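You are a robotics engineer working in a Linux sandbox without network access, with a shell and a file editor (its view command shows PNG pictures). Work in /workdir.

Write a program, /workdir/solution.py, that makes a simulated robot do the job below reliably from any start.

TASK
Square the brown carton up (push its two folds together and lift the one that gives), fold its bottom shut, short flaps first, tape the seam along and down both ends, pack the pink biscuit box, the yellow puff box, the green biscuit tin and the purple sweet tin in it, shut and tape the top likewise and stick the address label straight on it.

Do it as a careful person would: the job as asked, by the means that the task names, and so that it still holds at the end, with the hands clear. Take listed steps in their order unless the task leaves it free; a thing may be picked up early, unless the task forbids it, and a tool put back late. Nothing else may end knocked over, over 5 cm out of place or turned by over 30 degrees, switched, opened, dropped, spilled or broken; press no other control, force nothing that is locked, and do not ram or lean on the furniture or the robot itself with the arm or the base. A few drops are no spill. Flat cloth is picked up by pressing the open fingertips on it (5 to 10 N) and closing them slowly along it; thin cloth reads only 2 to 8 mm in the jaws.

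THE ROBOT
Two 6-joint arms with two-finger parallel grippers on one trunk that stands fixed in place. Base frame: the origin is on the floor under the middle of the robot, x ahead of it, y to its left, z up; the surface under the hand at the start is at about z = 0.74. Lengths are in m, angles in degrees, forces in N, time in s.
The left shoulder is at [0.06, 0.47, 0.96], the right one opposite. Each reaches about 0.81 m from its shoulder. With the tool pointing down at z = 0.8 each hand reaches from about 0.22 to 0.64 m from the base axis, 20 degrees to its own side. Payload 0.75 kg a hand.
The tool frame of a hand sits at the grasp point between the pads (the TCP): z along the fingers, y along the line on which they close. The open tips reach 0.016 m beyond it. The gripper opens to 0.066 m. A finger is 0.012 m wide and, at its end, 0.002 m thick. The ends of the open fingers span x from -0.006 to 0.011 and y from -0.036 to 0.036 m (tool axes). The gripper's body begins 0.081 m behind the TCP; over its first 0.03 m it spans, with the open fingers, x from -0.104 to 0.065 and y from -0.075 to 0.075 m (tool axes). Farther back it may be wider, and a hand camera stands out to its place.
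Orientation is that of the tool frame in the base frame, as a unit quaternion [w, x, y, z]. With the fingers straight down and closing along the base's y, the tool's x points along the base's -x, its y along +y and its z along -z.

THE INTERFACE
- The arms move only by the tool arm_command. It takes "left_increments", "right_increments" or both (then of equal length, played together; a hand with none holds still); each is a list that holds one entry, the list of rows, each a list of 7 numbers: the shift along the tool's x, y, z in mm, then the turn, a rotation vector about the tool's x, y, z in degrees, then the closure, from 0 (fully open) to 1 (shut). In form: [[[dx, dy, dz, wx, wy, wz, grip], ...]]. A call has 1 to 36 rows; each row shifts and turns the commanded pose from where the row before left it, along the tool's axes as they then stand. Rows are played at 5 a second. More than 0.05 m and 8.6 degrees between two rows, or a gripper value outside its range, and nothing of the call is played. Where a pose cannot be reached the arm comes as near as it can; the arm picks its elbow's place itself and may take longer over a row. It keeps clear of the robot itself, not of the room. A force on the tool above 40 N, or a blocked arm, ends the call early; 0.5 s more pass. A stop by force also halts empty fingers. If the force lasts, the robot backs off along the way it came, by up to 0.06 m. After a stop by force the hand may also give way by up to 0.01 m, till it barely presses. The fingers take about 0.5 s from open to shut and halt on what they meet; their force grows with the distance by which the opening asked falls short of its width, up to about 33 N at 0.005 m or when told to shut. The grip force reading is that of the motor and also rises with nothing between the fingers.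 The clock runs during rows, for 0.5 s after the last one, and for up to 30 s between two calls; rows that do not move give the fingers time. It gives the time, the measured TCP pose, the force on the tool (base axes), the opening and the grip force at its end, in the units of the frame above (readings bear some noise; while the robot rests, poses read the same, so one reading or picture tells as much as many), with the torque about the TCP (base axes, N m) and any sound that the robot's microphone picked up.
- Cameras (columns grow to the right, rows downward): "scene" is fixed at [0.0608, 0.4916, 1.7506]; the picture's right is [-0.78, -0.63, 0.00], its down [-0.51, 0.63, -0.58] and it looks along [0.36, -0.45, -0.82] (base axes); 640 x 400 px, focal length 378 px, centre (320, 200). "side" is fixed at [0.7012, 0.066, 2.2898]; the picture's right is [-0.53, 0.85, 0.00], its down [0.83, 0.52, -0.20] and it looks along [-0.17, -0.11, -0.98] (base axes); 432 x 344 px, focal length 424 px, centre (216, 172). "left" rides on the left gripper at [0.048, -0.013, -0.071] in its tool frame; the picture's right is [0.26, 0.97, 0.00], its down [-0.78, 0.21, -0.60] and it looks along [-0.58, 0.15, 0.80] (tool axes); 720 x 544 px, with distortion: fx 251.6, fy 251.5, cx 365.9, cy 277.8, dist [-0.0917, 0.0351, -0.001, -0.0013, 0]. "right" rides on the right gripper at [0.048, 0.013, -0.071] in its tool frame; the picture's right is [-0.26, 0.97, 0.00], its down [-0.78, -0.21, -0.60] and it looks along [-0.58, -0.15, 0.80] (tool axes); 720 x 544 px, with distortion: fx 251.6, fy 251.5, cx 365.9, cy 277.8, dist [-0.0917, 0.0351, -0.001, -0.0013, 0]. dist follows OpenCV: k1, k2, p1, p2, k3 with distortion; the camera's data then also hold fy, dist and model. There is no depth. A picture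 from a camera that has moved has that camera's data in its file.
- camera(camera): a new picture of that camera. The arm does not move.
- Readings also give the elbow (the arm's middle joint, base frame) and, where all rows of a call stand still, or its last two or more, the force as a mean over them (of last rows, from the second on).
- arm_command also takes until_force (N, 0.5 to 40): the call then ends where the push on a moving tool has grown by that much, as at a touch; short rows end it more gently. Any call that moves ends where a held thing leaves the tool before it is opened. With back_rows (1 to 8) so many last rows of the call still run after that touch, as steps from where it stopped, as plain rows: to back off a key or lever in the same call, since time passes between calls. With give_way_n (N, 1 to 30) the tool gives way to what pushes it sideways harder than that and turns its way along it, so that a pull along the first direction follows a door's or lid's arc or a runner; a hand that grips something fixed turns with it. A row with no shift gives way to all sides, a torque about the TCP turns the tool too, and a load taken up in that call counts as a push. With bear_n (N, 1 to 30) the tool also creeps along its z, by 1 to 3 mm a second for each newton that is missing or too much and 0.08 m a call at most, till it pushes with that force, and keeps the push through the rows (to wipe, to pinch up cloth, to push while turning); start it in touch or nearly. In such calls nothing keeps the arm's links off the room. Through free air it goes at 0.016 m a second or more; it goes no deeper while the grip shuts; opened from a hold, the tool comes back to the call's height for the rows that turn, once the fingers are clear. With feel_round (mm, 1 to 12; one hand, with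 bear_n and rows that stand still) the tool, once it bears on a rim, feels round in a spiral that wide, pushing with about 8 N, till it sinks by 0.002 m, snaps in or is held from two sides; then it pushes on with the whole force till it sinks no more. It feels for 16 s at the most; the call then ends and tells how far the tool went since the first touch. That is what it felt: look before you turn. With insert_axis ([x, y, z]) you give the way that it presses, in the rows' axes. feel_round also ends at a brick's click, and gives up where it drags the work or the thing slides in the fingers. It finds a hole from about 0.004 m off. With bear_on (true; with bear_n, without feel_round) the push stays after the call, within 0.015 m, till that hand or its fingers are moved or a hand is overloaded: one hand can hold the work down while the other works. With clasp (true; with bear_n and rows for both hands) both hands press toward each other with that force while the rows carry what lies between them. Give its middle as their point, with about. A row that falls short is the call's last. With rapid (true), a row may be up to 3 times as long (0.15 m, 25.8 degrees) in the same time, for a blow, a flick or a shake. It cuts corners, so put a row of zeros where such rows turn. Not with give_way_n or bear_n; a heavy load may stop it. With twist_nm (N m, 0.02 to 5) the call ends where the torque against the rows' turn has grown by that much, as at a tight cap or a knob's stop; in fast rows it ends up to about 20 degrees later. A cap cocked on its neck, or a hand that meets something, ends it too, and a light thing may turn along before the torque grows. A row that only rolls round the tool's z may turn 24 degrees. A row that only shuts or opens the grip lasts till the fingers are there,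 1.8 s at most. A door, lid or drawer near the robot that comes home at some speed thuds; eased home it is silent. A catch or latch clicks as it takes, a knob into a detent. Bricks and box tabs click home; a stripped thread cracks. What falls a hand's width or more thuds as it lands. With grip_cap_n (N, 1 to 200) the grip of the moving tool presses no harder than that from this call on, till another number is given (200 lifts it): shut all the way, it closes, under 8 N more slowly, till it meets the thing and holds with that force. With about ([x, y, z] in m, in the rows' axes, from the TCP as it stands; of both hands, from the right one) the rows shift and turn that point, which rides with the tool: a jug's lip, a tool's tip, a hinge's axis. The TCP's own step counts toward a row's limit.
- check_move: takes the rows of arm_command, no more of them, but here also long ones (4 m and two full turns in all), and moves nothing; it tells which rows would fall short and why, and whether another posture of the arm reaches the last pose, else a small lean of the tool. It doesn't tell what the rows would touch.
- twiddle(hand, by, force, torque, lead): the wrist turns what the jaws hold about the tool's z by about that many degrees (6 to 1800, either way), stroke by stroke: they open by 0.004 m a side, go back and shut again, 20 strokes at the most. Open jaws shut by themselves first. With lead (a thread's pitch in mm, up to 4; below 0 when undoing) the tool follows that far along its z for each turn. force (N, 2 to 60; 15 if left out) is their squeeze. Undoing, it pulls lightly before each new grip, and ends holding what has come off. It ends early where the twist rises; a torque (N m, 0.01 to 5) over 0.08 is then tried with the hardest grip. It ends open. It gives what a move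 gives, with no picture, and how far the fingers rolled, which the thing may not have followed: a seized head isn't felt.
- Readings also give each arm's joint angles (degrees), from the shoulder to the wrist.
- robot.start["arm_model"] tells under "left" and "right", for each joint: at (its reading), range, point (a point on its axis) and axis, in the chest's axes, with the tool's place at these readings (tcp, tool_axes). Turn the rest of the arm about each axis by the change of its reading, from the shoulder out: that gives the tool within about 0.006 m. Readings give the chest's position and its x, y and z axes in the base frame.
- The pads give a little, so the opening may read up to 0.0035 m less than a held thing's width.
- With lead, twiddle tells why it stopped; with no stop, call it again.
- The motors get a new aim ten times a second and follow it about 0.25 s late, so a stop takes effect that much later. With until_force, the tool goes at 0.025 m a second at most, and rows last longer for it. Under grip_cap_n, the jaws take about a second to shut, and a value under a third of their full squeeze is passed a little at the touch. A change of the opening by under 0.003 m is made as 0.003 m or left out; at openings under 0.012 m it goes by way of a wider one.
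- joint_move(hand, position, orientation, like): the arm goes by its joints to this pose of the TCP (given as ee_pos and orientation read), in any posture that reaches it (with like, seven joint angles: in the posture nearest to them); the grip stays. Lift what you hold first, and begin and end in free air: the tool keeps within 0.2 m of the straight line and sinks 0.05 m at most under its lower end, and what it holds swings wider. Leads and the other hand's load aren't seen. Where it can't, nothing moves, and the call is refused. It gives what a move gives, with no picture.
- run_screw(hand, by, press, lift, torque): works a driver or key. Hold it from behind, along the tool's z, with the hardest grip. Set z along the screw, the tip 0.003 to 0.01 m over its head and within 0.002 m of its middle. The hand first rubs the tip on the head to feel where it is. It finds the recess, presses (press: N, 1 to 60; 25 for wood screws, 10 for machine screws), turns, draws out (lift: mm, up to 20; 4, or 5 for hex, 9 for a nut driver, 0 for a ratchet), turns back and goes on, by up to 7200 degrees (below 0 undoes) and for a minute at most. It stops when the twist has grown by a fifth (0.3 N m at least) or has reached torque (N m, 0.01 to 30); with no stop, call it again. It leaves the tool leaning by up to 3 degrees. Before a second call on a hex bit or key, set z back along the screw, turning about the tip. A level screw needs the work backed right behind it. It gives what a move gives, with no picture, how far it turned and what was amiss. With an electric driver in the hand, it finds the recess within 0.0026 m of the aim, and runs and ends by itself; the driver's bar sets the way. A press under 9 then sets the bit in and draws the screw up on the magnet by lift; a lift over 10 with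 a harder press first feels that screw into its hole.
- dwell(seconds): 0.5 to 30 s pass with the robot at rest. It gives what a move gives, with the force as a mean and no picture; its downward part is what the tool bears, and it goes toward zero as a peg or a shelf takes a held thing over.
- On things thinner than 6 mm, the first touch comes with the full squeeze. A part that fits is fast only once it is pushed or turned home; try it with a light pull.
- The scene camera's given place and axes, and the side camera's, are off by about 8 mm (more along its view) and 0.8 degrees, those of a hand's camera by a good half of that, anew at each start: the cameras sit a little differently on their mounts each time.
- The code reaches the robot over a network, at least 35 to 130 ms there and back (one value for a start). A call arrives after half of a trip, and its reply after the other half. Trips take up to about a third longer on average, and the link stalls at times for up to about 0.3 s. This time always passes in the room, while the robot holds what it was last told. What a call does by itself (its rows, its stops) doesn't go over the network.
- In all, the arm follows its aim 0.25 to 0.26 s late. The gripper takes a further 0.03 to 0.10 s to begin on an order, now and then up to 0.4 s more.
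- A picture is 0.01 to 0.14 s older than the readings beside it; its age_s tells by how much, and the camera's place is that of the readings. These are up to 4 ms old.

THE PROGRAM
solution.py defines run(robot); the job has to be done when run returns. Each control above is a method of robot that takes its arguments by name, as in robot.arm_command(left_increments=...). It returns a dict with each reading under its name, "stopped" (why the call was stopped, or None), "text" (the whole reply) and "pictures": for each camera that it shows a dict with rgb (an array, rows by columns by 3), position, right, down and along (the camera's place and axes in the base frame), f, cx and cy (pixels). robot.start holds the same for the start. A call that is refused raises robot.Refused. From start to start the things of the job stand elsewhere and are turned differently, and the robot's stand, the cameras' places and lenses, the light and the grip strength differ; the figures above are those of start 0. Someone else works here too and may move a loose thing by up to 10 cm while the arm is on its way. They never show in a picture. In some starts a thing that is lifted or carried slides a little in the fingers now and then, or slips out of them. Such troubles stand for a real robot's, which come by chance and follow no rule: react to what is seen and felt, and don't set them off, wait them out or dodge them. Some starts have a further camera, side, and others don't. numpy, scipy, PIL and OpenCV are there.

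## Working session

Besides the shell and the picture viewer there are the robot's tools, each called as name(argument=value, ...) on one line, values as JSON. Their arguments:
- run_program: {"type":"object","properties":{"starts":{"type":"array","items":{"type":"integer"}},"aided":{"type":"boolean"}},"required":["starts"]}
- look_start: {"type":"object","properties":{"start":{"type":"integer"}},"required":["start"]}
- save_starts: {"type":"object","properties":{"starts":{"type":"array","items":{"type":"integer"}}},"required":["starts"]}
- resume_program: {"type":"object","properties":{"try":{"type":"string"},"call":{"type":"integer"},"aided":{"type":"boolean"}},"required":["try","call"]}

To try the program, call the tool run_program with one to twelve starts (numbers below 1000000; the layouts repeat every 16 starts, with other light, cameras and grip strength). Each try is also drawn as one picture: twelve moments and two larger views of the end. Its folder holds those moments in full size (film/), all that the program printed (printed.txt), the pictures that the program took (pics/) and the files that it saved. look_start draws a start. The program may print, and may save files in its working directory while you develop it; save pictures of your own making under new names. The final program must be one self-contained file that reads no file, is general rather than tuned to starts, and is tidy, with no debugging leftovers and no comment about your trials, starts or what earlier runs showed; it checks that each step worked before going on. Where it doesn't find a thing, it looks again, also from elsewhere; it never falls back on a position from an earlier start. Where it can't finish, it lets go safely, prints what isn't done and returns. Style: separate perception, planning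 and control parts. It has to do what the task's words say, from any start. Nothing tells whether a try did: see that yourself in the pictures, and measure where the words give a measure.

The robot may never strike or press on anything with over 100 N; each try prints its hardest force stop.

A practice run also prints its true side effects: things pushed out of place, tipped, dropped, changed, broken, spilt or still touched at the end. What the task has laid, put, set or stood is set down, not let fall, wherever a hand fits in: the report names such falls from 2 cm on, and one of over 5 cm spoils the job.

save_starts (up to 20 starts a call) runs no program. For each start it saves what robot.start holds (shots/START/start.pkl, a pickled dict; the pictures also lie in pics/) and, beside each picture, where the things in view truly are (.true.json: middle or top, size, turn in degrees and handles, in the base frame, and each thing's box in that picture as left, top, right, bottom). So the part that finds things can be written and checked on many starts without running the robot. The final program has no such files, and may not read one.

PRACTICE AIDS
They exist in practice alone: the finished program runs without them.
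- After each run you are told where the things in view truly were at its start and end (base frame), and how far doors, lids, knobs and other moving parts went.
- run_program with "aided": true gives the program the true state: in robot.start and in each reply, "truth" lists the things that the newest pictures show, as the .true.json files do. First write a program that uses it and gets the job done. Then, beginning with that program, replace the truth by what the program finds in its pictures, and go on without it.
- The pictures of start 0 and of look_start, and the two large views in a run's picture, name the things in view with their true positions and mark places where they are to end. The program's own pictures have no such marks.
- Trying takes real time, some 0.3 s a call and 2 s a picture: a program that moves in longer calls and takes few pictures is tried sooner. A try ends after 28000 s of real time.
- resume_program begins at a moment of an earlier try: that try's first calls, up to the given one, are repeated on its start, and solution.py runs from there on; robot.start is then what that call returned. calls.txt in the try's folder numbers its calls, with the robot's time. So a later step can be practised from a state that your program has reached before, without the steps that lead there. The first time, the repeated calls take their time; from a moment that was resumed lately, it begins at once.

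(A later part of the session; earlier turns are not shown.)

run_program(starts=[117,120,121,15,103,96,114,115], aided=true)

```text
start 117: the program ran to its end; ended at 230 s after 179 calls; force stops 0; side effects: none; picture: runs/107_start117/film.png
truly, at the start (base frame, m): brown carton middle [0.361, 0.01, 0.742], turned -92.0 degrees; pink biscuit box middle [0.347, 0.359, 0.766], turned -81.0 degrees; brown carton inside top [0.319, 0.011, 0.818], turned -92.0 degrees; yellow puff box middle [0.442, 0.374, 0.766], turned -81.0 degrees; green biscuit tin middle [0.364, 0.252, 0.766], turned -81.0 degrees; purple sweet tin middle [0.459, 0.267, 0.766], turned -81.0 degrees; address label middle [0.57, -0.331, 0.815], turned -89.0 degrees; brown carton back wall middle [0.355, -0.14, 0.751], turned to 178.0 degrees (shut 90.0, open 0.0); brown carton left wall middle [0.362, 0.045, 0.748], turned to 2.0 degrees (shut 90.0, open 0.0); brown carton back bottom flap middle [0.269, -0.137, 0.751], turned to 0.0 degrees (shut 90.0, open 0.0); brown carton front bottom flap middle [0.274, 0.013, 0.742], turned to 0.0 degrees (shut 90.0, open 0.0); brown carton back top flap middle [0.441, -0.143, 0.751], turned to 0.0 degrees (shut 90.0, open 0.0); brown carton right wall middle [0.354, -0.175, 0.744], turned to 2.0 degrees (shut 90.0, open 0.0); brown carton left bottom flap middle [0.28, 0.048, 0.748], turned to 0.0 degrees (shut 90.0, open 0.0); brown carton front top flap middle [0.447, 0.007, 0.742], turned to 0.0 degrees (shut 90.0, open 0.0); brown carton left top flap middle [0.444, 0.042, 0.748], turned to 0.0 degrees (shut 90.0, open 0.0)
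truly, at the end (base frame, m): brown carton middle [0.361, 0.01, 0.742], turned -92.0 degrees; pink biscuit box middle [0.347, 0.359, 0.766], turned -81.0 degrees; brown carton inside top [0.319, 0.011, 0.818], turned -92.0 degrees; yellow puff box middle [0.442, 0.374, 0.766], turned -81.0 degrees; green biscuit tin middle [0.364, 0.252, 0.766], turned -81.0 degrees; purple sweet tin middle [0.459, 0.267, 0.766], turned -81.0 degrees; address label middle [0.57, -0.331, 0.815], turned -89.0 degrees; blue tape gun middle [0.358, -0.353, 0.769], turned 10.0 degrees; order board middle [0.402, 0.322, 0.744], turned -81.0 degrees; label feeder middle [0.596, -0.331, 0.777], turned -89.0 degrees; brown carton right top flap middle [0.436, -0.178, 0.744], turned to -0.0 degrees (shut 90.0, open 0.0); brown carton right wall middle [0.354, -0.175, 0.744], turned to 2.0 degrees (shut 90.0, open 0.0); brown carton back top flap middle [0.441, -0.143, 0.751], turned to 0.0 degrees (shut 90.0, open 0.0); brown carton back wall middle [0.355, -0.14, 0.751], turned to 178.0 degrees (shut 90.0, open 0.0); brown carton right bottom flap middle [0.272, -0.172, 0.744], turned to -0.0 degrees (shut 90.0, open 0.0); brown carton back bottom flap middle [0.269, -0.137, 0.751], turned to 0.0 degrees (shut 90.0, open 0.0)
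truly, parts that move: brown carton back wall turns from 90 (shut) to 0 (open) degrees: 178 at the start, 178 to 178 on the way, 178 at the end; brown carton left wall turns from 90 (shut) to 0 (open) degrees: 2 at the start, 2 to 2 on the way, 2 at the end; brown carton back bottom flap turns from 90 (shut) to 0 (open) degrees: 0 at the start, 0 to 0 on the way, 0 at the end; brown carton front bottom flap turns from 90 (shut) to 0 (open) degrees: 0 at the start, 0 to 0 on the way, 0 at the end; brown carton back top flap turns from 90 (shut) to 0 (open) degrees: 0 at the start, 0 to 0 on the way, 0 at the end; brown carton right wall turns from 90 (shut) to 0 (open) degrees: 2 at the start, 2 to 2 on the way, 2 at the end; brown carton left bottom flap turns from 90 (shut) to 0 (open) degrees: 0 at the start, 0 to 0 on the way, 0 at the end; brown carton front top flap turns from 90 (shut) to 0 (open) degrees: 0 at the start, 0 to 0 on the way, 0 at the end
Trouble in trying to find the other things: not seen: tape gun
Trouble in trying to find the other things: not seen: tape gun
Trouble in trying to find the other things: not seen: tape gun
Not done: find the other things; square the carton up; stand it bottom up; fold the short flaps of the bottom; fold the long flaps of the bottom; tape the bottom; set the carton straight; turn it over; open its flaps wide; pack the pink biscuit box; pack the yellow puff box; pack the green biscuit tin; pack the purple sweet tin; fold the short flaps of the top; fold the long flaps of the top; tape the top; stick the label on; take the hands away

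start 120: the program ran to its end; ended at 878 s after 576 calls; force stops 0; side effects: none; picture: runs/107_start120/film.png
truly, at the start (base frame, m): brown carton middle [0.342, 0.026, 0.742], turned -60.0 degrees; pink biscuit box middle [0.287, 0.351, 0.766], turned 0.0 degrees; brown carton inside top [0.306, 0.005, 0.818], turned -60.0 degrees; yellow puff box middle [0.288, 0.447, 0.766], turned 0.0 degrees; green biscuit tin middle [0.395, 0.351, 0.766], turned 0.0 degrees; purple sweet tin middle [0.396, 0.447, 0.766], turned 0.0 degrees; address label middle [0.558, -0.341, 0.815], turned -89.0 degrees; brown carton left bottom flap middle [0.253, 0.015, 0.748], turned to 0.0 degrees (shut 90.0, open 0.0); brown carton left wall middle [0.324, 0.056, 0.748], turned to 2.0 degrees (shut 90.0, open 0.0); brown carton front bottom flap middle [0.267, -0.017, 0.742], turned to 0.0 degrees (shut 90.0, open 0.0); brown carton left top flap middle [0.396, 0.098, 0.748], turned to 0.0 degrees (shut 90.0, open 0.0); brown carton front top flap middle [0.417, 0.069, 0.742], turned to 0.0 degrees (shut 90.0, open 0.0); order board middle [0.333, 0.399, 0.744], turned 0.0 degrees; brown carton back bottom flap middle [0.342, -0.147, 0.751], turned to 0.0 degrees (shut 90.0, open 0.0); brown carton back wall middle [0.417, -0.104, 0.751], turned to 178.0 degrees (shut 90.0, open 0.0); brown carton back top flap middle [0.492, -0.06, 0.751], turned to 0.0 degrees (shut 90.0, open 0.0)
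truly, at the end (base frame, m): brown carton middle [0.442, 0.015, 0.79], turned -38.0 degrees; pink biscuit box middle [0.423, -0.019, 0.765], turned -40.0 degrees; brown carton inside top [0.394, -0.046, 0.748], turned -38.0 degrees; yellow puff box middle [0.375, -0.072, 0.765], turned -39.0 degrees; green biscuit tin middle [0.419, -0.025, 0.802], turned 51.0 degrees; purple sweet tin middle [0.382, -0.072, 0.802], turned 52.0 degrees; address label middle [0.381, -0.069, 0.84], turned 50.0 degrees; blue tape gun middle [0.374, -0.375, 0.769], turned 9.0 degrees; order board middle [0.333, 0.399, 0.744], turned 0.0 degrees; label feeder middle [0.585, -0.341, 0.777], turned -89.0 degrees; brown carton back top flap middle [0.376, -0.08, 0.838], turned to 90.4 degrees (shut 90.0, open 0.0); brown carton right top flap middle [0.454, -0.095, 0.831], turned to 95.3 degrees (shut 90.0, open 0.0); brown carton back wall middle [0.352, -0.11, 0.79], turned to 92.6 degrees (shut 90.0, open 0.0); brown carton right wall middle [0.485, -0.117, 0.79], turned to 87.4 degrees (shut 90.0, open 0.0); brown carton front top flap middle [0.418, -0.015, 0.838], turned to 90.4 degrees (shut 90.0, open 0.0); brown carton back bottom flap middle [0.376, -0.08, 0.742], turned to 90.0 degrees (shut 90.0, open 0.0)
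truly, parts that move: brown carton left bottom flap turns from 90 (shut) to 0 (open) degrees: 0 at the start, 0 to 163.1 on the way, 89.7 at the end; brown carton left wall turns from 90 (shut) to 0 (open) degrees: 2 at the start, 2 to 135 on the way, 87.4 at the end; brown carton front bottom flap turns from 90 (shut) to 0 (open) degrees: 0 at the start, -0.6 to 90.8 on the way, 90 at the end; brown carton left top flap turns from 90 (shut) to 0 (open) degrees: 0 at the start, 0 to 164.4 on the way, 96.4 at the end; brown carton front top flap turns from 90 (shut) to 0 (open) degrees: 0 at the start, -66.8 to 90.5 on the way, 90.4 at the end; brown carton back bottom flap turns from 90 (shut) to 0 (open) degrees: 0 at the start, -0.5 to 90.8 on the way, 90 at the end; brown carton back wall turns from 90 (shut) to 0 (open) degrees: 178 at the start, 45 to 178 on the way, 92.6 at the end; brown carton back top flap turns from 90 (shut) to 0 (open) degrees: 0 at the start, -73.3 to 90.5 on the way, 90.4 at the end
The carton is packed, taped and labelled.

start 121: the program ran to its end; ended at 753 s after 550 calls; force stops 0; side effects: none; picture: runs/107_start121/film.png
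truly, at the start (base frame, m): brown carton middle [0.401, 0.11, 0.742], turned -117.0 degrees; pink biscuit box middle [0.434, 0.437, 0.766], turned 173.0 degrees; brown carton inside top [0.363, 0.129, 0.818], turned -117.0 degrees; yellow puff box middle [0.423, 0.342, 0.766], turned 173.0 degrees; green biscuit tin middle [0.327, 0.449, 0.766], turned 173.0 degrees; purple sweet tin middle [0.316, 0.354, 0.766], turned 173.0 degrees; address label middle [0.565, -0.326, 0.815], turned -85.0 degrees; brown carton back wall middle [0.333, -0.024, 0.751], turned to 178.0 degrees (shut 90.0, open 0.0); brown carton back top flap middle [0.41, -0.063, 0.751], turned to 0.0 degrees (shut 90.0, open 0.0); brown carton back bottom flap middle [0.256, 0.015, 0.751], turned to 0.0 degrees (shut 90.0, open 0.0); brown carton left wall middle [0.417, 0.141, 0.748], turned to 2.0 degrees (shut 90.0, open 0.0); brown carton front top flap middle [0.478, 0.071, 0.742], turned to 0.0 degrees (shut 90.0, open 0.0); brown carton front bottom flap middle [0.324, 0.149, 0.742], turned to 0.0 degrees (shut 90.0, open 0.0); brown carton left top flap middle [0.49, 0.104, 0.748], turned to 0.0 degrees (shut 90.0, open 0.0); brown carton left bottom flap middle [0.343, 0.178, 0.748], turned to 0.0 degrees (shut 90.0, open 0.0); order board middle [0.384, 0.394, 0.744], turned 173.0 degrees
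truly, at the end (base frame, m): brown carton middle [0.365, -0.116, 0.864], turned -28.0 degrees; pink biscuit box middle [0.434, 0.437, 0.766], turned 173.0 degrees; brown carton inside top [0.401, -0.048, 0.906], turned -28.0 degrees; yellow puff box middle [0.423, 0.342, 0.766], turned 173.0 degrees; green biscuit tin middle [0.327, 0.449, 0.766], turned 173.0 degrees; purple sweet tin middle [0.316, 0.354, 0.766], turned 173.0 degrees; address label middle [0.565, -0.326, 0.815], turned -85.0 degrees; blue tape gun middle [0.37, -0.373, 0.769], turned 10.0 degrees; order board middle [0.384, 0.394, 0.744], turned 173.0 degrees; brown carton front bottom flap middle [0.383, -0.082, 0.912], turned to 90.5 degrees (shut 90.0, open 0.0); brown carton right bottom flap middle [0.47, -0.082, 0.903], turned to 97.2 degrees (shut 90.0, open 0.0); label feeder middle [0.591, -0.323, 0.777], turned -85.0 degrees; brown carton right wall middle [0.503, -0.101, 0.864], turned to 87.4 degrees (shut 90.0, open 0.0); brown carton front top flap middle [0.365, -0.115, 0.778], turned to 1.0 degrees (shut 90.0, open 0.0); brown carton back bottom flap middle [0.425, -0.017, 0.912], turned to 90.5 degrees (shut 90.0, open 0.0); brown carton right top flap middle [0.503, -0.102, 0.782], turned to 0.0 degrees (shut 90.0, open 0.0)
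truly, parts that move: brown carton back wall turns from 90 (shut) to 0 (open) degrees: 178 at the start, 45 to 178 on the way, 92.6 at the end; brown carton back top flap turns from 90 (shut) to 0 (open) degrees: 0 at the start, -2.3 to 3.2 on the way, -0.3 at the end; brown carton back bottom flap turns from 90 (shut) to 0 (open) degrees: 0 at the start, 0 to 90.5 on the way, 90.5 at the end; brown carton left wall turns from 90 (shut) to 0 (open) degrees: 2 at the start, 2 to 135 on the way, 87.4 at the end; brown carton front top flap turns from 90 (shut) to 0 (open) degrees: 0 at the start, -1.2 to 2.4 on the way, 1 at the end; brown carton front bottom flap turns from 90 (shut) to 0 (open) degrees: 0 at the start, 0 to 90.5 on the way, 90.5 at the end; brown carton left top flap turns from 90 (shut) to 0 (open) degrees: 0 at the start, 0 to 0 on the way, -0 at the end; brown carton left bottom flap turns from 90 (shut) to 0 (open) degrees: 0 at the start, 0 to 164.4 on the way, 97.8 at the end
Trouble in trying to tape the bottom: the tape does not cover the seam and both ends
Trouble in trying to tape the bottom: the tape does not cover the seam and both ends
Trouble in trying to tape the bottom: the tape does not cover the seam and both ends
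Not done: tape the bottom; set the carton straight; turn it over; open its flaps wide; pack the pink biscuit box; pack the yellow puff box; pack the green biscuit tin; pack the purple sweet tin; fold the short flaps of the top; fold the long flaps of the top; tape the top; stick the label on; take the hands away

start 15: the program ran to its end; ended at 1197 s after 834 calls; force stops 0; side effects: none; picture: runs/107_start15/film.png
truly, at the start (base frame, m): brown carton middle [0.478, 0.012, 0.742], turned -100.0 degrees; pink biscuit box middle [0.376, 0.378, 0.766], turned -80.0 degrees; brown carton inside top [0.437, 0.019, 0.818], turned -100.0 degrees; yellow puff box middle [0.471, 0.394, 0.766], turned -80.0 degrees; green biscuit tin middle [0.394, 0.271, 0.766], turned -80.0 degrees; purple sweet tin middle [0.489, 0.288, 0.766], turned -80.0 degrees; address label middle [0.667, -0.483, 0.815], turned -92.0 degrees; brown carton back bottom flap middle [0.367, -0.12, 0.751], turned to 0.0 degrees (shut 90.0, open 0.0); brown carton front bottom flap middle [0.393, 0.027, 0.742], turned to 0.0 degrees (shut 90.0, open 0.0); brown carton left bottom flap middle [0.403, 0.061, 0.748], turned to 0.0 degrees (shut 90.0, open 0.0); brown carton back wall middle [0.452, -0.136, 0.751], turned to 178.0 degrees (shut 90.0, open 0.0); brown carton left wall middle [0.484, 0.047, 0.748], turned to 2.0 degrees (shut 90.0, open 0.0); order board middle [0.431, 0.341, 0.744], turned -80.0 degrees; brown carton back top flap middle [0.537, -0.151, 0.751], turned to 0.0 degrees (shut 90.0, open 0.0); brown carton front top flap middle [0.563, -0.003, 0.742], turned to 0.0 degrees (shut 90.0, open 0.0); brown carton left top flap middle [0.566, 0.032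, 0.748], turned to 0.0 degrees (shut 90.0, open 0.0)
truly, at the end (base frame, m): brown carton middle [0.449, 0.01, 0.79], turned -36.0 degrees; pink biscuit box middle [0.429, -0.022, 0.765], turned -36.0 degrees; yellow puff box middle [0.387, -0.079, 0.765], turned -36.0 degrees; green biscuit tin middle [0.429, -0.032, 0.802], turned -26.0 degrees; purple sweet tin middle [0.393, -0.081, 0.802], turned -27.0 degrees; address label middle [0.388, -0.08, 0.84], turned 55.0 degrees; order board middle [0.431, 0.341, 0.744], turned -80.0 degrees; blue tape gun middle [0.459, -0.476, 0.769], turned 8.0 degrees; brown carton back top flap middle [0.386, -0.088, 0.838], turned to 90.5 degrees (shut 90.0, open 0.0); brown carton right top flap middle [0.466, -0.099, 0.828], turned to 99.8 degrees (shut 90.0, open 0.0); brown carton back wall middle [0.364, -0.119, 0.79], turned to 92.4 degrees (shut 90.0, open 0.0); brown carton right wall middle [0.497, -0.12, 0.79], turned to 87.6 degrees (shut 90.0, open 0.0); brown carton front top flap middle [0.426, -0.021, 0.838], turned to 90.5 degrees (shut 90.0, open 0.0); brown carton back bottom flap middle [0.386, -0.088, 0.742], turned to 90.0 degrees (shut 90.0, open 0.0); brown carton left top flap middle [0.347, -0.01, 0.829], turned to 98.4 degrees (shut 90.0, open 0.0); label feeder middle [0.693, -0.484, 0.777], turned -92.0 degrees
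truly, parts that move: brown carton back bottom flap turns from 90 (shut) to 0 (open) degrees: 0 at the start, -0.7 to 90.8 on the way, 90 at the end; brown carton front bottom flap turns from 90 (shut) to 0 (open) degrees: 0 at the start, -0.9 to 90.8 on the way, 90 at the end; brown carton left bottom flap turns from 90 (shut) to 0 (open) degrees: 0 at the start, 0 to 163.8 on the way, 89.7 at the end; brown carton back wall turns from 90 (shut) to 0 (open) degrees: 178 at the start, 45 to 178 on the way, 92.4 at the end; brown carton left wall turns from 90 (shut) to 0 (open) degrees: 2 at the start, 2 to 135 on the way, 87.6 at the end; brown carton back top flap turns from 90 (shut) to 0 (open) degrees: 0 at the start, -75.5 to 90.6 on the way, 90.5 at the end; brown carton front top flap turns from 90 (shut) to 0 (open) degrees: 0 at the start, -70.2 to 90.5 on the way, 90.5 at the end; brown carton left top flap turns from 90 (shut) to 0 (open) degrees: 0 at the start, 0 to 168.7 on the way, 98.4 at the end
Trouble in trying to tape the top: the tape does not cover the seam and both ends
Trouble in trying to tape the top: the tape does not cover the seam and both ends
Trouble in trying to stick the label on: the right hand cannot reach [ 0.466 -0.128  0.861]
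Trouble in trying to stick the label on: the address label is not seen
Trouble in trying to stick the label on: the address label is not seen
Not done: stick the label on; take the hands away

start 103: the program ran to its end; ended at 882 s after 602 calls; force stops 0; side effects: none; picture: runs/107_start103/film.png
truly, at the start (base frame, m): pink biscuit box middle [0.456, 0.376, 0.766], turned 152.0 degrees; brown carton inside top [0.274, 0.04, 0.818], turned -63.0 degrees; yellow puff box middle [0.412, 0.291, 0.766], turned 152.0 degrees; green biscuit tin middle [0.361, 0.426, 0.766], turned 152.0 degrees; purple sweet tin middle [0.316, 0.341, 0.766], turned 152.0 degrees; address label middle [0.569, -0.416, 0.815], turned -97.0 degrees; brown carton back wall middle [0.38, -0.074, 0.751], turned to 178.0 degrees (shut 90.0, open 0.0); brown carton left wall middle [0.295, 0.09, 0.748], turned to 2.0 degrees (shut 90.0, open 0.0); brown carton back top flap middle [0.457, -0.034, 0.751], turned to 0.0 degrees (shut 90.0, open 0.0); brown carton front top flap middle [0.388, 0.099, 0.742], turned to 0.0 degrees (shut 90.0, open 0.0); order board middle [0.394, 0.355, 0.744], turned 152.0 degrees; brown carton left top flap middle [0.368, 0.128, 0.748], turned to 0.0 degrees (shut 90.0, open 0.0); brown carton back bottom flap middle [0.304, -0.114, 0.751], turned to 0.0 degrees (shut 90.0, open 0.0); brown carton front bottom flap middle [0.235, 0.019, 0.742], turned to 0.0 degrees (shut 90.0, open 0.0); brown carton left bottom flap middle [0.222, 0.052, 0.748], turned to 0.0 degrees (shut 90.0, open 0.0)
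truly, at the end (base frame, m): brown carton middle [0.442, 0.019, 0.79], turned -39.0 degrees; pink biscuit box middle [0.421, -0.014, 0.765], turned 141.0 degrees; brown carton inside top [0.394, -0.041, 0.748], turned -39.0 degrees; yellow puff box middle [0.375, -0.068, 0.765], turned 142.0 degrees; green biscuit tin middle [0.422, -0.016, 0.802], turned -156.0 degrees; purple sweet tin middle [0.382, -0.068, 0.802], turned -155.0 degrees; address label middle [0.386, -0.059, 0.84], turned 47.0 degrees; blue tape gun middle [0.364, -0.393, 0.769], turned 8.0 degrees; order board middle [0.394, 0.355, 0.744], turned 152.0 degrees; label feeder middle [0.594, -0.419, 0.777], turned -97.0 degrees; brown carton right top flap middle [0.454, -0.09, 0.828], turned to 98.9 degrees (shut 90.0, open 0.0); brown carton back top flap middle [0.375, -0.075, 0.838], turned to 90.5 degrees (shut 90.0, open 0.0); brown carton back wall middle [0.351, -0.105, 0.79], turned to 92.5 degrees (shut 90.0, open 0.0); brown carton right wall middle [0.484, -0.113, 0.79], turned to 87.5 degrees (shut 90.0, open 0.0); brown carton front top flap middle [0.418, -0.011, 0.838], turned to 90.5 degrees (shut 90.0, open 0.0); brown carton back bottom flap middle [0.375, -0.075, 0.742], turned to 90.0 degrees (shut 90.0, open 0.0)
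truly, parts that move: brown carton back wall turns from 90 (shut) to 0 (open) degrees: 178 at the start, 45 to 178 on the way, 92.5 at the end; brown carton left wall turns from 90 (shut) to 0 (open) degrees: 2 at the start, 2 to 135 on the way, 87.5 at the end; brown carton back top flap turns from 90 (shut) to 0 (open) degrees: 0 at the start, -68.6 to 90.6 on the way, 90.5 at the end; brown carton front top flap turns from 90 (shut) to 0 (open) degrees: 0 at the start, -66.3 to 90.6 on the way, 90.5 at the end; brown carton left top flap turns from 90 (shut) to 0 (open) degrees: 0 at the start, 0 to 168.7 on the way, 99.9 at the end; brown carton back bottom flap turns from 90 (shut) to 0 (open) degrees: 0 at the start, 0 to 90.5 on the way, 90 at the end; brown carton front bottom flap turns from 90 (shut) to 0 (open) degrees: 0 at the start, 0 to 90.5 on the way, 90 at the end; brown carton left bottom flap turns from 90 (shut) to 0 (open) degrees: 0 at the start, -0.6 to 167.1 on the way, 89.7 at the end
Trouble in trying to fold the short flaps of the top: a short flap stands open
The carton is packed, taped and labelled.

start 96: the program ran to its end; ended at 859 s after 569 calls; force stops 0; side effects: none; picture: runs/107_start96/film.png
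truly, at the start (base frame, m): brown carton middle [0.378, -0.036, 0.742], turned -94.0 degrees; pink biscuit box middle [0.341, 0.322, 0.766], turned -27.0 degrees; brown carton inside top [0.336, -0.033, 0.818], turned -94.0 degrees; yellow puff box middle [0.384, 0.407, 0.766], turned -27.0 degrees; green biscuit tin middle [0.437, 0.273, 0.766], turned -27.0 degrees; purple sweet tin middle [0.481, 0.358, 0.766], turned -27.0 degrees; address label middle [0.613, -0.431, 0.815], turned -90.0 degrees; order board middle [0.403, 0.344, 0.744], turned -27.0 degrees; brown carton left bottom flap middle [0.299, 0.005, 0.748], turned to 0.0 degrees (shut 90.0, open 0.0); brown carton front bottom flap middle [0.292, -0.029, 0.742], turned to 0.0 degrees (shut 90.0, open 0.0); brown carton left wall middle [0.381, -0.001, 0.748], turned to 2.0 degrees (shut 90.0, open 0.0); brown carton back bottom flap middle [0.281, -0.179, 0.751], turned to 0.0 degrees (shut 90.0, open 0.0); brown carton back wall middle [0.367, -0.186, 0.751], turned to 178.0 degrees (shut 90.0, open 0.0); brown carton left top flap middle [0.463, -0.007, 0.748], turned to 0.0 degrees (shut 90.0, open 0.0); brown carton front top flap middle [0.464, -0.043, 0.742], turned to 0.0 degrees (shut 90.0, open 0.0); brown carton back top flap middle [0.453, -0.192, 0.751], turned to 0.0 degrees (shut 90.0, open 0.0)
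truly, at the end (base frame, m): brown carton middle [0.451, 0.02, 0.79], turned -40.0 degrees; pink biscuit box middle [0.428, -0.016, 0.765], turned -41.0 degrees; brown carton inside top [0.401, -0.038, 0.748], turned -40.0 degrees; yellow puff box middle [0.383, -0.067, 0.765], turned -41.0 degrees; green biscuit tin middle [0.43, -0.017, 0.802], turned 23.0 degrees; purple sweet tin middle [0.388, -0.066, 0.802], turned 23.0 degrees; address label middle [0.382, -0.062, 0.84], turned 50.0 degrees; blue tape gun middle [0.408, -0.418, 0.769], turned 11.0 degrees; order board middle [0.403, 0.344, 0.744], turned -27.0 degrees; brown carton right top flap middle [0.459, -0.089, 0.831], turned to 95.4 degrees (shut 90.0, open 0.0); brown carton back top flap middle [0.381, -0.072, 0.838], turned to 90.4 degrees (shut 90.0, open 0.0); brown carton back wall middle [0.356, -0.101, 0.79], turned to 92.4 degrees (shut 90.0, open 0.0); brown carton right wall middle [0.488, -0.113, 0.79], turned to 87.6 degrees (shut 90.0, open 0.0); label feeder middle [0.639, -0.431, 0.777], turned -90.0 degrees; brown carton front top flap middle [0.426, -0.009, 0.838], turned to 90.3 degrees (shut 90.0, open 0.0); brown carton back bottom flap middle [0.381, -0.072, 0.742], turned to 90.0 degrees (shut 90.0, open 0.0)
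truly, parts that move: brown carton left bottom flap turns from 90 (shut) to 0 (open) degrees: 0 at the start, -0.4 to 165.9 on the way, 89.7 at the end; brown carton front bottom flap turns from 90 (shut) to 0 (open) degrees: 0 at the start, -0.9 to 90.5 on the way, 90.2 at the end; brown carton left wall turns from 90 (shut) to 0 (open) degrees: 2 at the start, 2 to 135 on the way, 87.6 at the end; brown carton back bottom flap turns from 90 (shut) to 0 (open) degrees: 0 at the start, -0.5 to 90.5 on the way, 90 at the end; brown carton back wall turns from 90 (shut) to 0 (open) degrees: 178 at the start, 45 to 178 on the way, 92.4 at the end; brown carton left top flap turns from 90 (shut) to 0 (open) degrees: 0 at the start, 0 to 163.6 on the way, 95.7 at the end; brown carton front top flap turns from 90 (shut) to 0 (open) degrees: 0 at the start, -67.2 to 90.5 on the way, 90.3 at the end; brown carton back top flap turns from 90 (shut) to 0 (open) degrees: 0 at the start, -70.6 to 90.5 on the way, 90.4 at the end
The carton is packed, taped and labelled.

start 114: the program ran to its end; ended at 852 s after 577 calls; force stops 0; side effects: none; picture: runs/107_start114/film.png
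truly, at the start (base frame, m): brown carton middle [0.45, 0.045, 0.742], turned -90.0 degrees; pink biscuit box middle [0.372, 0.39, 0.766], turned -90.0 degrees; brown carton inside top [0.407, 0.045, 0.818], turned -90.0 degrees; yellow puff box middle [0.468, 0.39, 0.766], turned -90.0 degrees; green biscuit tin middle [0.372, 0.282, 0.766], turned -90.0 degrees; purple sweet tin middle [0.468, 0.282, 0.766], turned -90.0 degrees; address label middle [0.654, -0.345, 0.815], turned -90.0 degrees; brown carton back bottom flap middle [0.363, -0.105, 0.751], turned to 0.0 degrees (shut 90.0, open 0.0); brown carton back wall middle [0.449, -0.105, 0.751], turned to 178.0 degrees (shut 90.0, open 0.0); brown carton front bottom flap middle [0.363, 0.045, 0.742], turned to 0.0 degrees (shut 90.0, open 0.0); brown carton left bottom flap middle [0.367, 0.08, 0.748], turned to 0.0 degrees (shut 90.0, open 0.0); order board middle [0.42, 0.345, 0.744], turned -90.0 degrees; brown carton left wall middle [0.45, 0.08, 0.748], turned to 2.0 degrees (shut 90.0, open 0.0); brown carton back top flap middle [0.536, -0.105, 0.751], turned to 0.0 degrees (shut 90.0, open 0.0); brown carton front top flap middle [0.536, 0.045, 0.742], turned to 0.0 degrees (shut 90.0, open 0.0); brown carton left top flap middle [0.532, 0.08, 0.748], turned to 0.0 degrees (shut 90.0, open 0.0)
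truly, at the end (base frame, m): brown carton middle [0.452, 0.018, 0.79], turned -40.0 degrees; pink biscuit box middle [0.429, -0.015, 0.765], turned -39.0 degrees; yellow puff box middle [0.383, -0.068, 0.765], turned -40.0 degrees; green biscuit tin middle [0.431, -0.019, 0.802], turned -41.0 degrees; purple sweet tin middle [0.391, -0.066, 0.802], turned -40.0 degrees; address label middle [0.392, -0.056, 0.84], turned 47.0 degrees; blue tape gun middle [0.469, -0.37, 0.769], turned 10.0 degrees; order board middle [0.42, 0.345, 0.744], turned -90.0 degrees; brown carton right top flap middle [0.46, -0.092, 0.829], turned to 97.7 degrees (shut 90.0, open 0.0); brown carton back top flap middle [0.382, -0.074, 0.838], turned to 90.5 degrees (shut 90.0, open 0.0); brown carton back wall middle [0.358, -0.103, 0.79], turned to 92.5 degrees (shut 90.0, open 0.0); brown carton right wall middle [0.49, -0.115, 0.79], turned to 87.5 degrees (shut 90.0, open 0.0); label feeder middle [0.68, -0.345, 0.777], turned -90.0 degrees; brown carton front top flap middle [0.428, -0.011, 0.838], turned to 90.4 degrees (shut 90.0, open 0.0); brown carton back bottom flap middle [0.382, -0.074, 0.742], turned to 90.0 degrees (shut 90.0, open 0.0); brown carton left top flap middle [0.35, 0.007, 0.83], turned to 96.4 degrees (shut 90.0, open 0.0)
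truly, parts that move: brown carton back bottom flap turns from 90 (shut) to 0 (open) degrees: 0 at the start, -0.4 to 90.5 on the way, 90 at the end; brown carton back wall turns from 90 (shut) to 0 (open) degrees: 178 at the start, 45 to 178 on the way, 92.5 at the end; brown carton front bottom flap turns from 90 (shut) to 0 (open) degrees: 0 at the start, -0.5 to 90.5 on the way, 90 at the end; brown carton left bottom flap turns from 90 (shut) to 0 (open) degrees: 0 at the start, 0 to 164.8 on the way, 89.7 at the end; brown carton left wall turns from 90 (shut) to 0 (open) degrees: 2 at the start, 2 to 135 on the way, 87.5 at the end; brown carton back top flap turns from 90 (shut) to 0 (open) degrees: 0 at the start, -69.4 to 90.5 on the way, 90.5 at the end; brown carton front top flap turns from 90 (shut) to 0 (open) degrees: 0 at the start, -68.3 to 90.5 on the way, 90.4 at the end; brown carton left top flap turns from 90 (shut) to 0 (open) degrees: 0 at the start, 0 to 166.9 on the way, 96.4 at the end
The carton is packed, taped and labelled.

start 115: the program ran to its end; ended at 862 s after 571 calls; force stops 0; side effects: none; picture: runs/107_start115/film.png
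truly, at the start (base frame, m): brown carton middle [0.458, 0.082, 0.742], turned -90.0 degrees; pink biscuit box middle [0.493, 0.305, 0.766], turned 55.0 degrees; brown carton inside top [0.416, 0.082, 0.818], turned -90.0 degrees; yellow puff box middle [0.414, 0.36, 0.766], turned 55.0 degrees; green biscuit tin middle [0.555, 0.393, 0.766], turned 55.0 degrees; purple sweet tin middle [0.477, 0.448, 0.766], turned 55.0 degrees; address label middle [0.666, -0.426, 0.815], turned -98.0 degrees; brown carton back bottom flap middle [0.372, -0.068, 0.751], turned to 0.0 degrees (shut 90.0, open 0.0); brown carton front bottom flap middle [0.372, 0.082, 0.742], turned to 0.0 degrees (shut 90.0, open 0.0); order board middle [0.479, 0.369, 0.744], turned 55.0 degrees; brown carton left bottom flap middle [0.376, 0.117, 0.748], turned to 0.0 degrees (shut 90.0, open 0.0); brown carton back wall middle [0.458, -0.068, 0.751], turned to 178.0 degrees (shut 90.0, open 0.0); brown carton left wall middle [0.458, 0.117, 0.748], turned to 2.0 degrees (shut 90.0, open 0.0); brown carton back top flap middle [0.544, -0.068, 0.751], turned to 0.0 degrees (shut 90.0, open 0.0); brown carton front top flap middle [0.545, 0.082, 0.742], turned to 0.0 degrees (shut 90.0, open 0.0); brown carton left top flap middle [0.541, 0.117, 0.748], turned to 0.0 degrees (shut 90.0, open 0.0)
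truly, at the end (base frame, m): brown carton middle [0.447, 0.016, 0.79], turned -39.0 degrees; pink biscuit box middle [0.425, -0.018, 0.765], turned 141.0 degrees; brown carton inside top [0.399, -0.044, 0.748], turned -39.0 degrees; yellow puff box middle [0.381, -0.072, 0.765], turned 141.0 degrees; green biscuit tin middle [0.426, -0.023, 0.802], turned 107.0 degrees; purple sweet tin middle [0.386, -0.071, 0.802], turned 107.0 degrees; address label middle [0.386, -0.07, 0.84], turned 50.0 degrees; blue tape gun middle [0.469, -0.403, 0.769], turned 10.0 degrees; order board middle [0.479, 0.369, 0.744], turned 55.0 degrees; brown carton right top flap middle [0.458, -0.094, 0.829], turned to 98.2 degrees (shut 90.0, open 0.0); brown carton back top flap middle [0.38, -0.078, 0.838], turned to 90.5 degrees (shut 90.0, open 0.0); brown carton back wall middle [0.356, -0.108, 0.79], turned to 92.4 degrees (shut 90.0, open 0.0); brown carton right wall middle [0.488, -0.116, 0.79], turned to 87.6 degrees (shut 90.0, open 0.0); brown carton front top flap middle [0.423, -0.014, 0.838], turned to 90.4 degrees (shut 90.0, open 0.0); brown carton back bottom flap middle [0.38, -0.078, 0.742], turned to 90.0 degrees (shut 90.0, open 0.0); brown carton left top flap middle [0.345, 0.001, 0.83], turned to 95.9 degrees (shut 90.0, open 0.0)
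truly, parts that move: brown carton back bottom flap turns from 90 (shut) to 0 (open) degrees: 0 at the start, -0.5 to 90.5 on the way, 90 at the end; brown carton front bottom flap turns from 90 (shut) to 0 (open) degrees: 0 at the start, -0.6 to 90.5 on the way, 90 at the end; brown carton left bottom flap turns from 90 (shut) to 0 (open) degrees: 0 at the start, -0.2 to 166.3 on the way, 89.7 at the end; brown carton back wall turns from 90 (shut) to 0 (open) degrees: 178 at the start, 45 to 178 on the way, 92.4 at the end; brown carton left wall turns from 90 (shut) to 0 (open) degrees: 2 at the start, 2 to 135 on the way, 87.6 at the end; brown carton back top flap turns from 90 (shut) to 0 (open) degrees: 0 at the start, -70.5 to 90.6 on the way, 90.5 at the end; brown carton front top flap turns from 90 (shut) to 0 (open) degrees: 0 at the start, -69.2 to 90.5 on the way, 90.4 at the end; brown carton left top flap turns from 90 (shut) to 0 (open) degrees: 0 at the start, 0 to 164.6 on the way, 95.9 at the end
The carton is packed, taped and labelled.
```

```bash
cd /workdir/dev; ./sm
```

```text
107_start15/ == 17 stick the label on | end 834 1196.7 pops 1 drags 1 raises 1 snaps 4
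 TROUBLE 552 the tape does not cover the seam and both ends [('tape_seam', 1527)]
 TROUBLE 660 the tape does not cover the seam and both ends [('tape_seam', 1527)]
 TROUBLE 780 the right hand cannot reach [ 0.466 -0.128 0.861] [('stick_label', 1752), ('move', 1170), ('joints_along', 1018)]
 TROUBLE 803 the address label is not seen [('stick_label', 1737), ('see_thing', 1323)]
 TROUBLE 825 the address label is not seen [('stick_label', 1737), ('see_thing', 1323)]
107_start96/ == 18 take the hands away | end 569 858.5  pops 1 drags 1 raises 1 snaps 2
107_start103/ == 18 take the hands away | end 602 881.8  pops 1 drags 1 raises 1 snaps 2
 TROUBLE 439 a short flap stands open [('fold_short_flaps', 1496)]
107_start114/ == 18 take the hands away | end 577 852.3  pops 1 drags 1 raises 1 snaps 4
107_start115/ == 18 take the hands away | end 571 862.3  pops 1 drags 1 raises 1 snaps 5
107_start117/ == 1 find the other things | end 179 229.6  pops 0 drags 0 raises 0 snaps 0
 TROUBLE 122 not seen: tape gun [('survey', 1309)]
 TROUBLE 146 not seen: tape gun [('survey', 1309)]
 TROUBLE 170 not seen: tape gun [('survey', 1309)]
107_start120/ == 18 take the hands away | end 576 877.9  pops 1 drags 1 raises 1 snaps 3
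107_start121/ == 6 tape the bottom | end 550 753.2  pops 1 drags 1 raises 1 snaps 3
 TROUBLE 323 the tape does not cover the seam and both ends [('tape_seam', 1527)]
 TROUBLE 431 the tape does not cover the seam and both ends [('tape_seam', 1527)]
 TROUBLE 440 out of reach [('park', 1775), ('travel', 1190), ('swing', 1176), ('play', 1105)]
 TROUBLE 541 the tape does not cover the seam and both ends [('tape_seam', 1527)]
```

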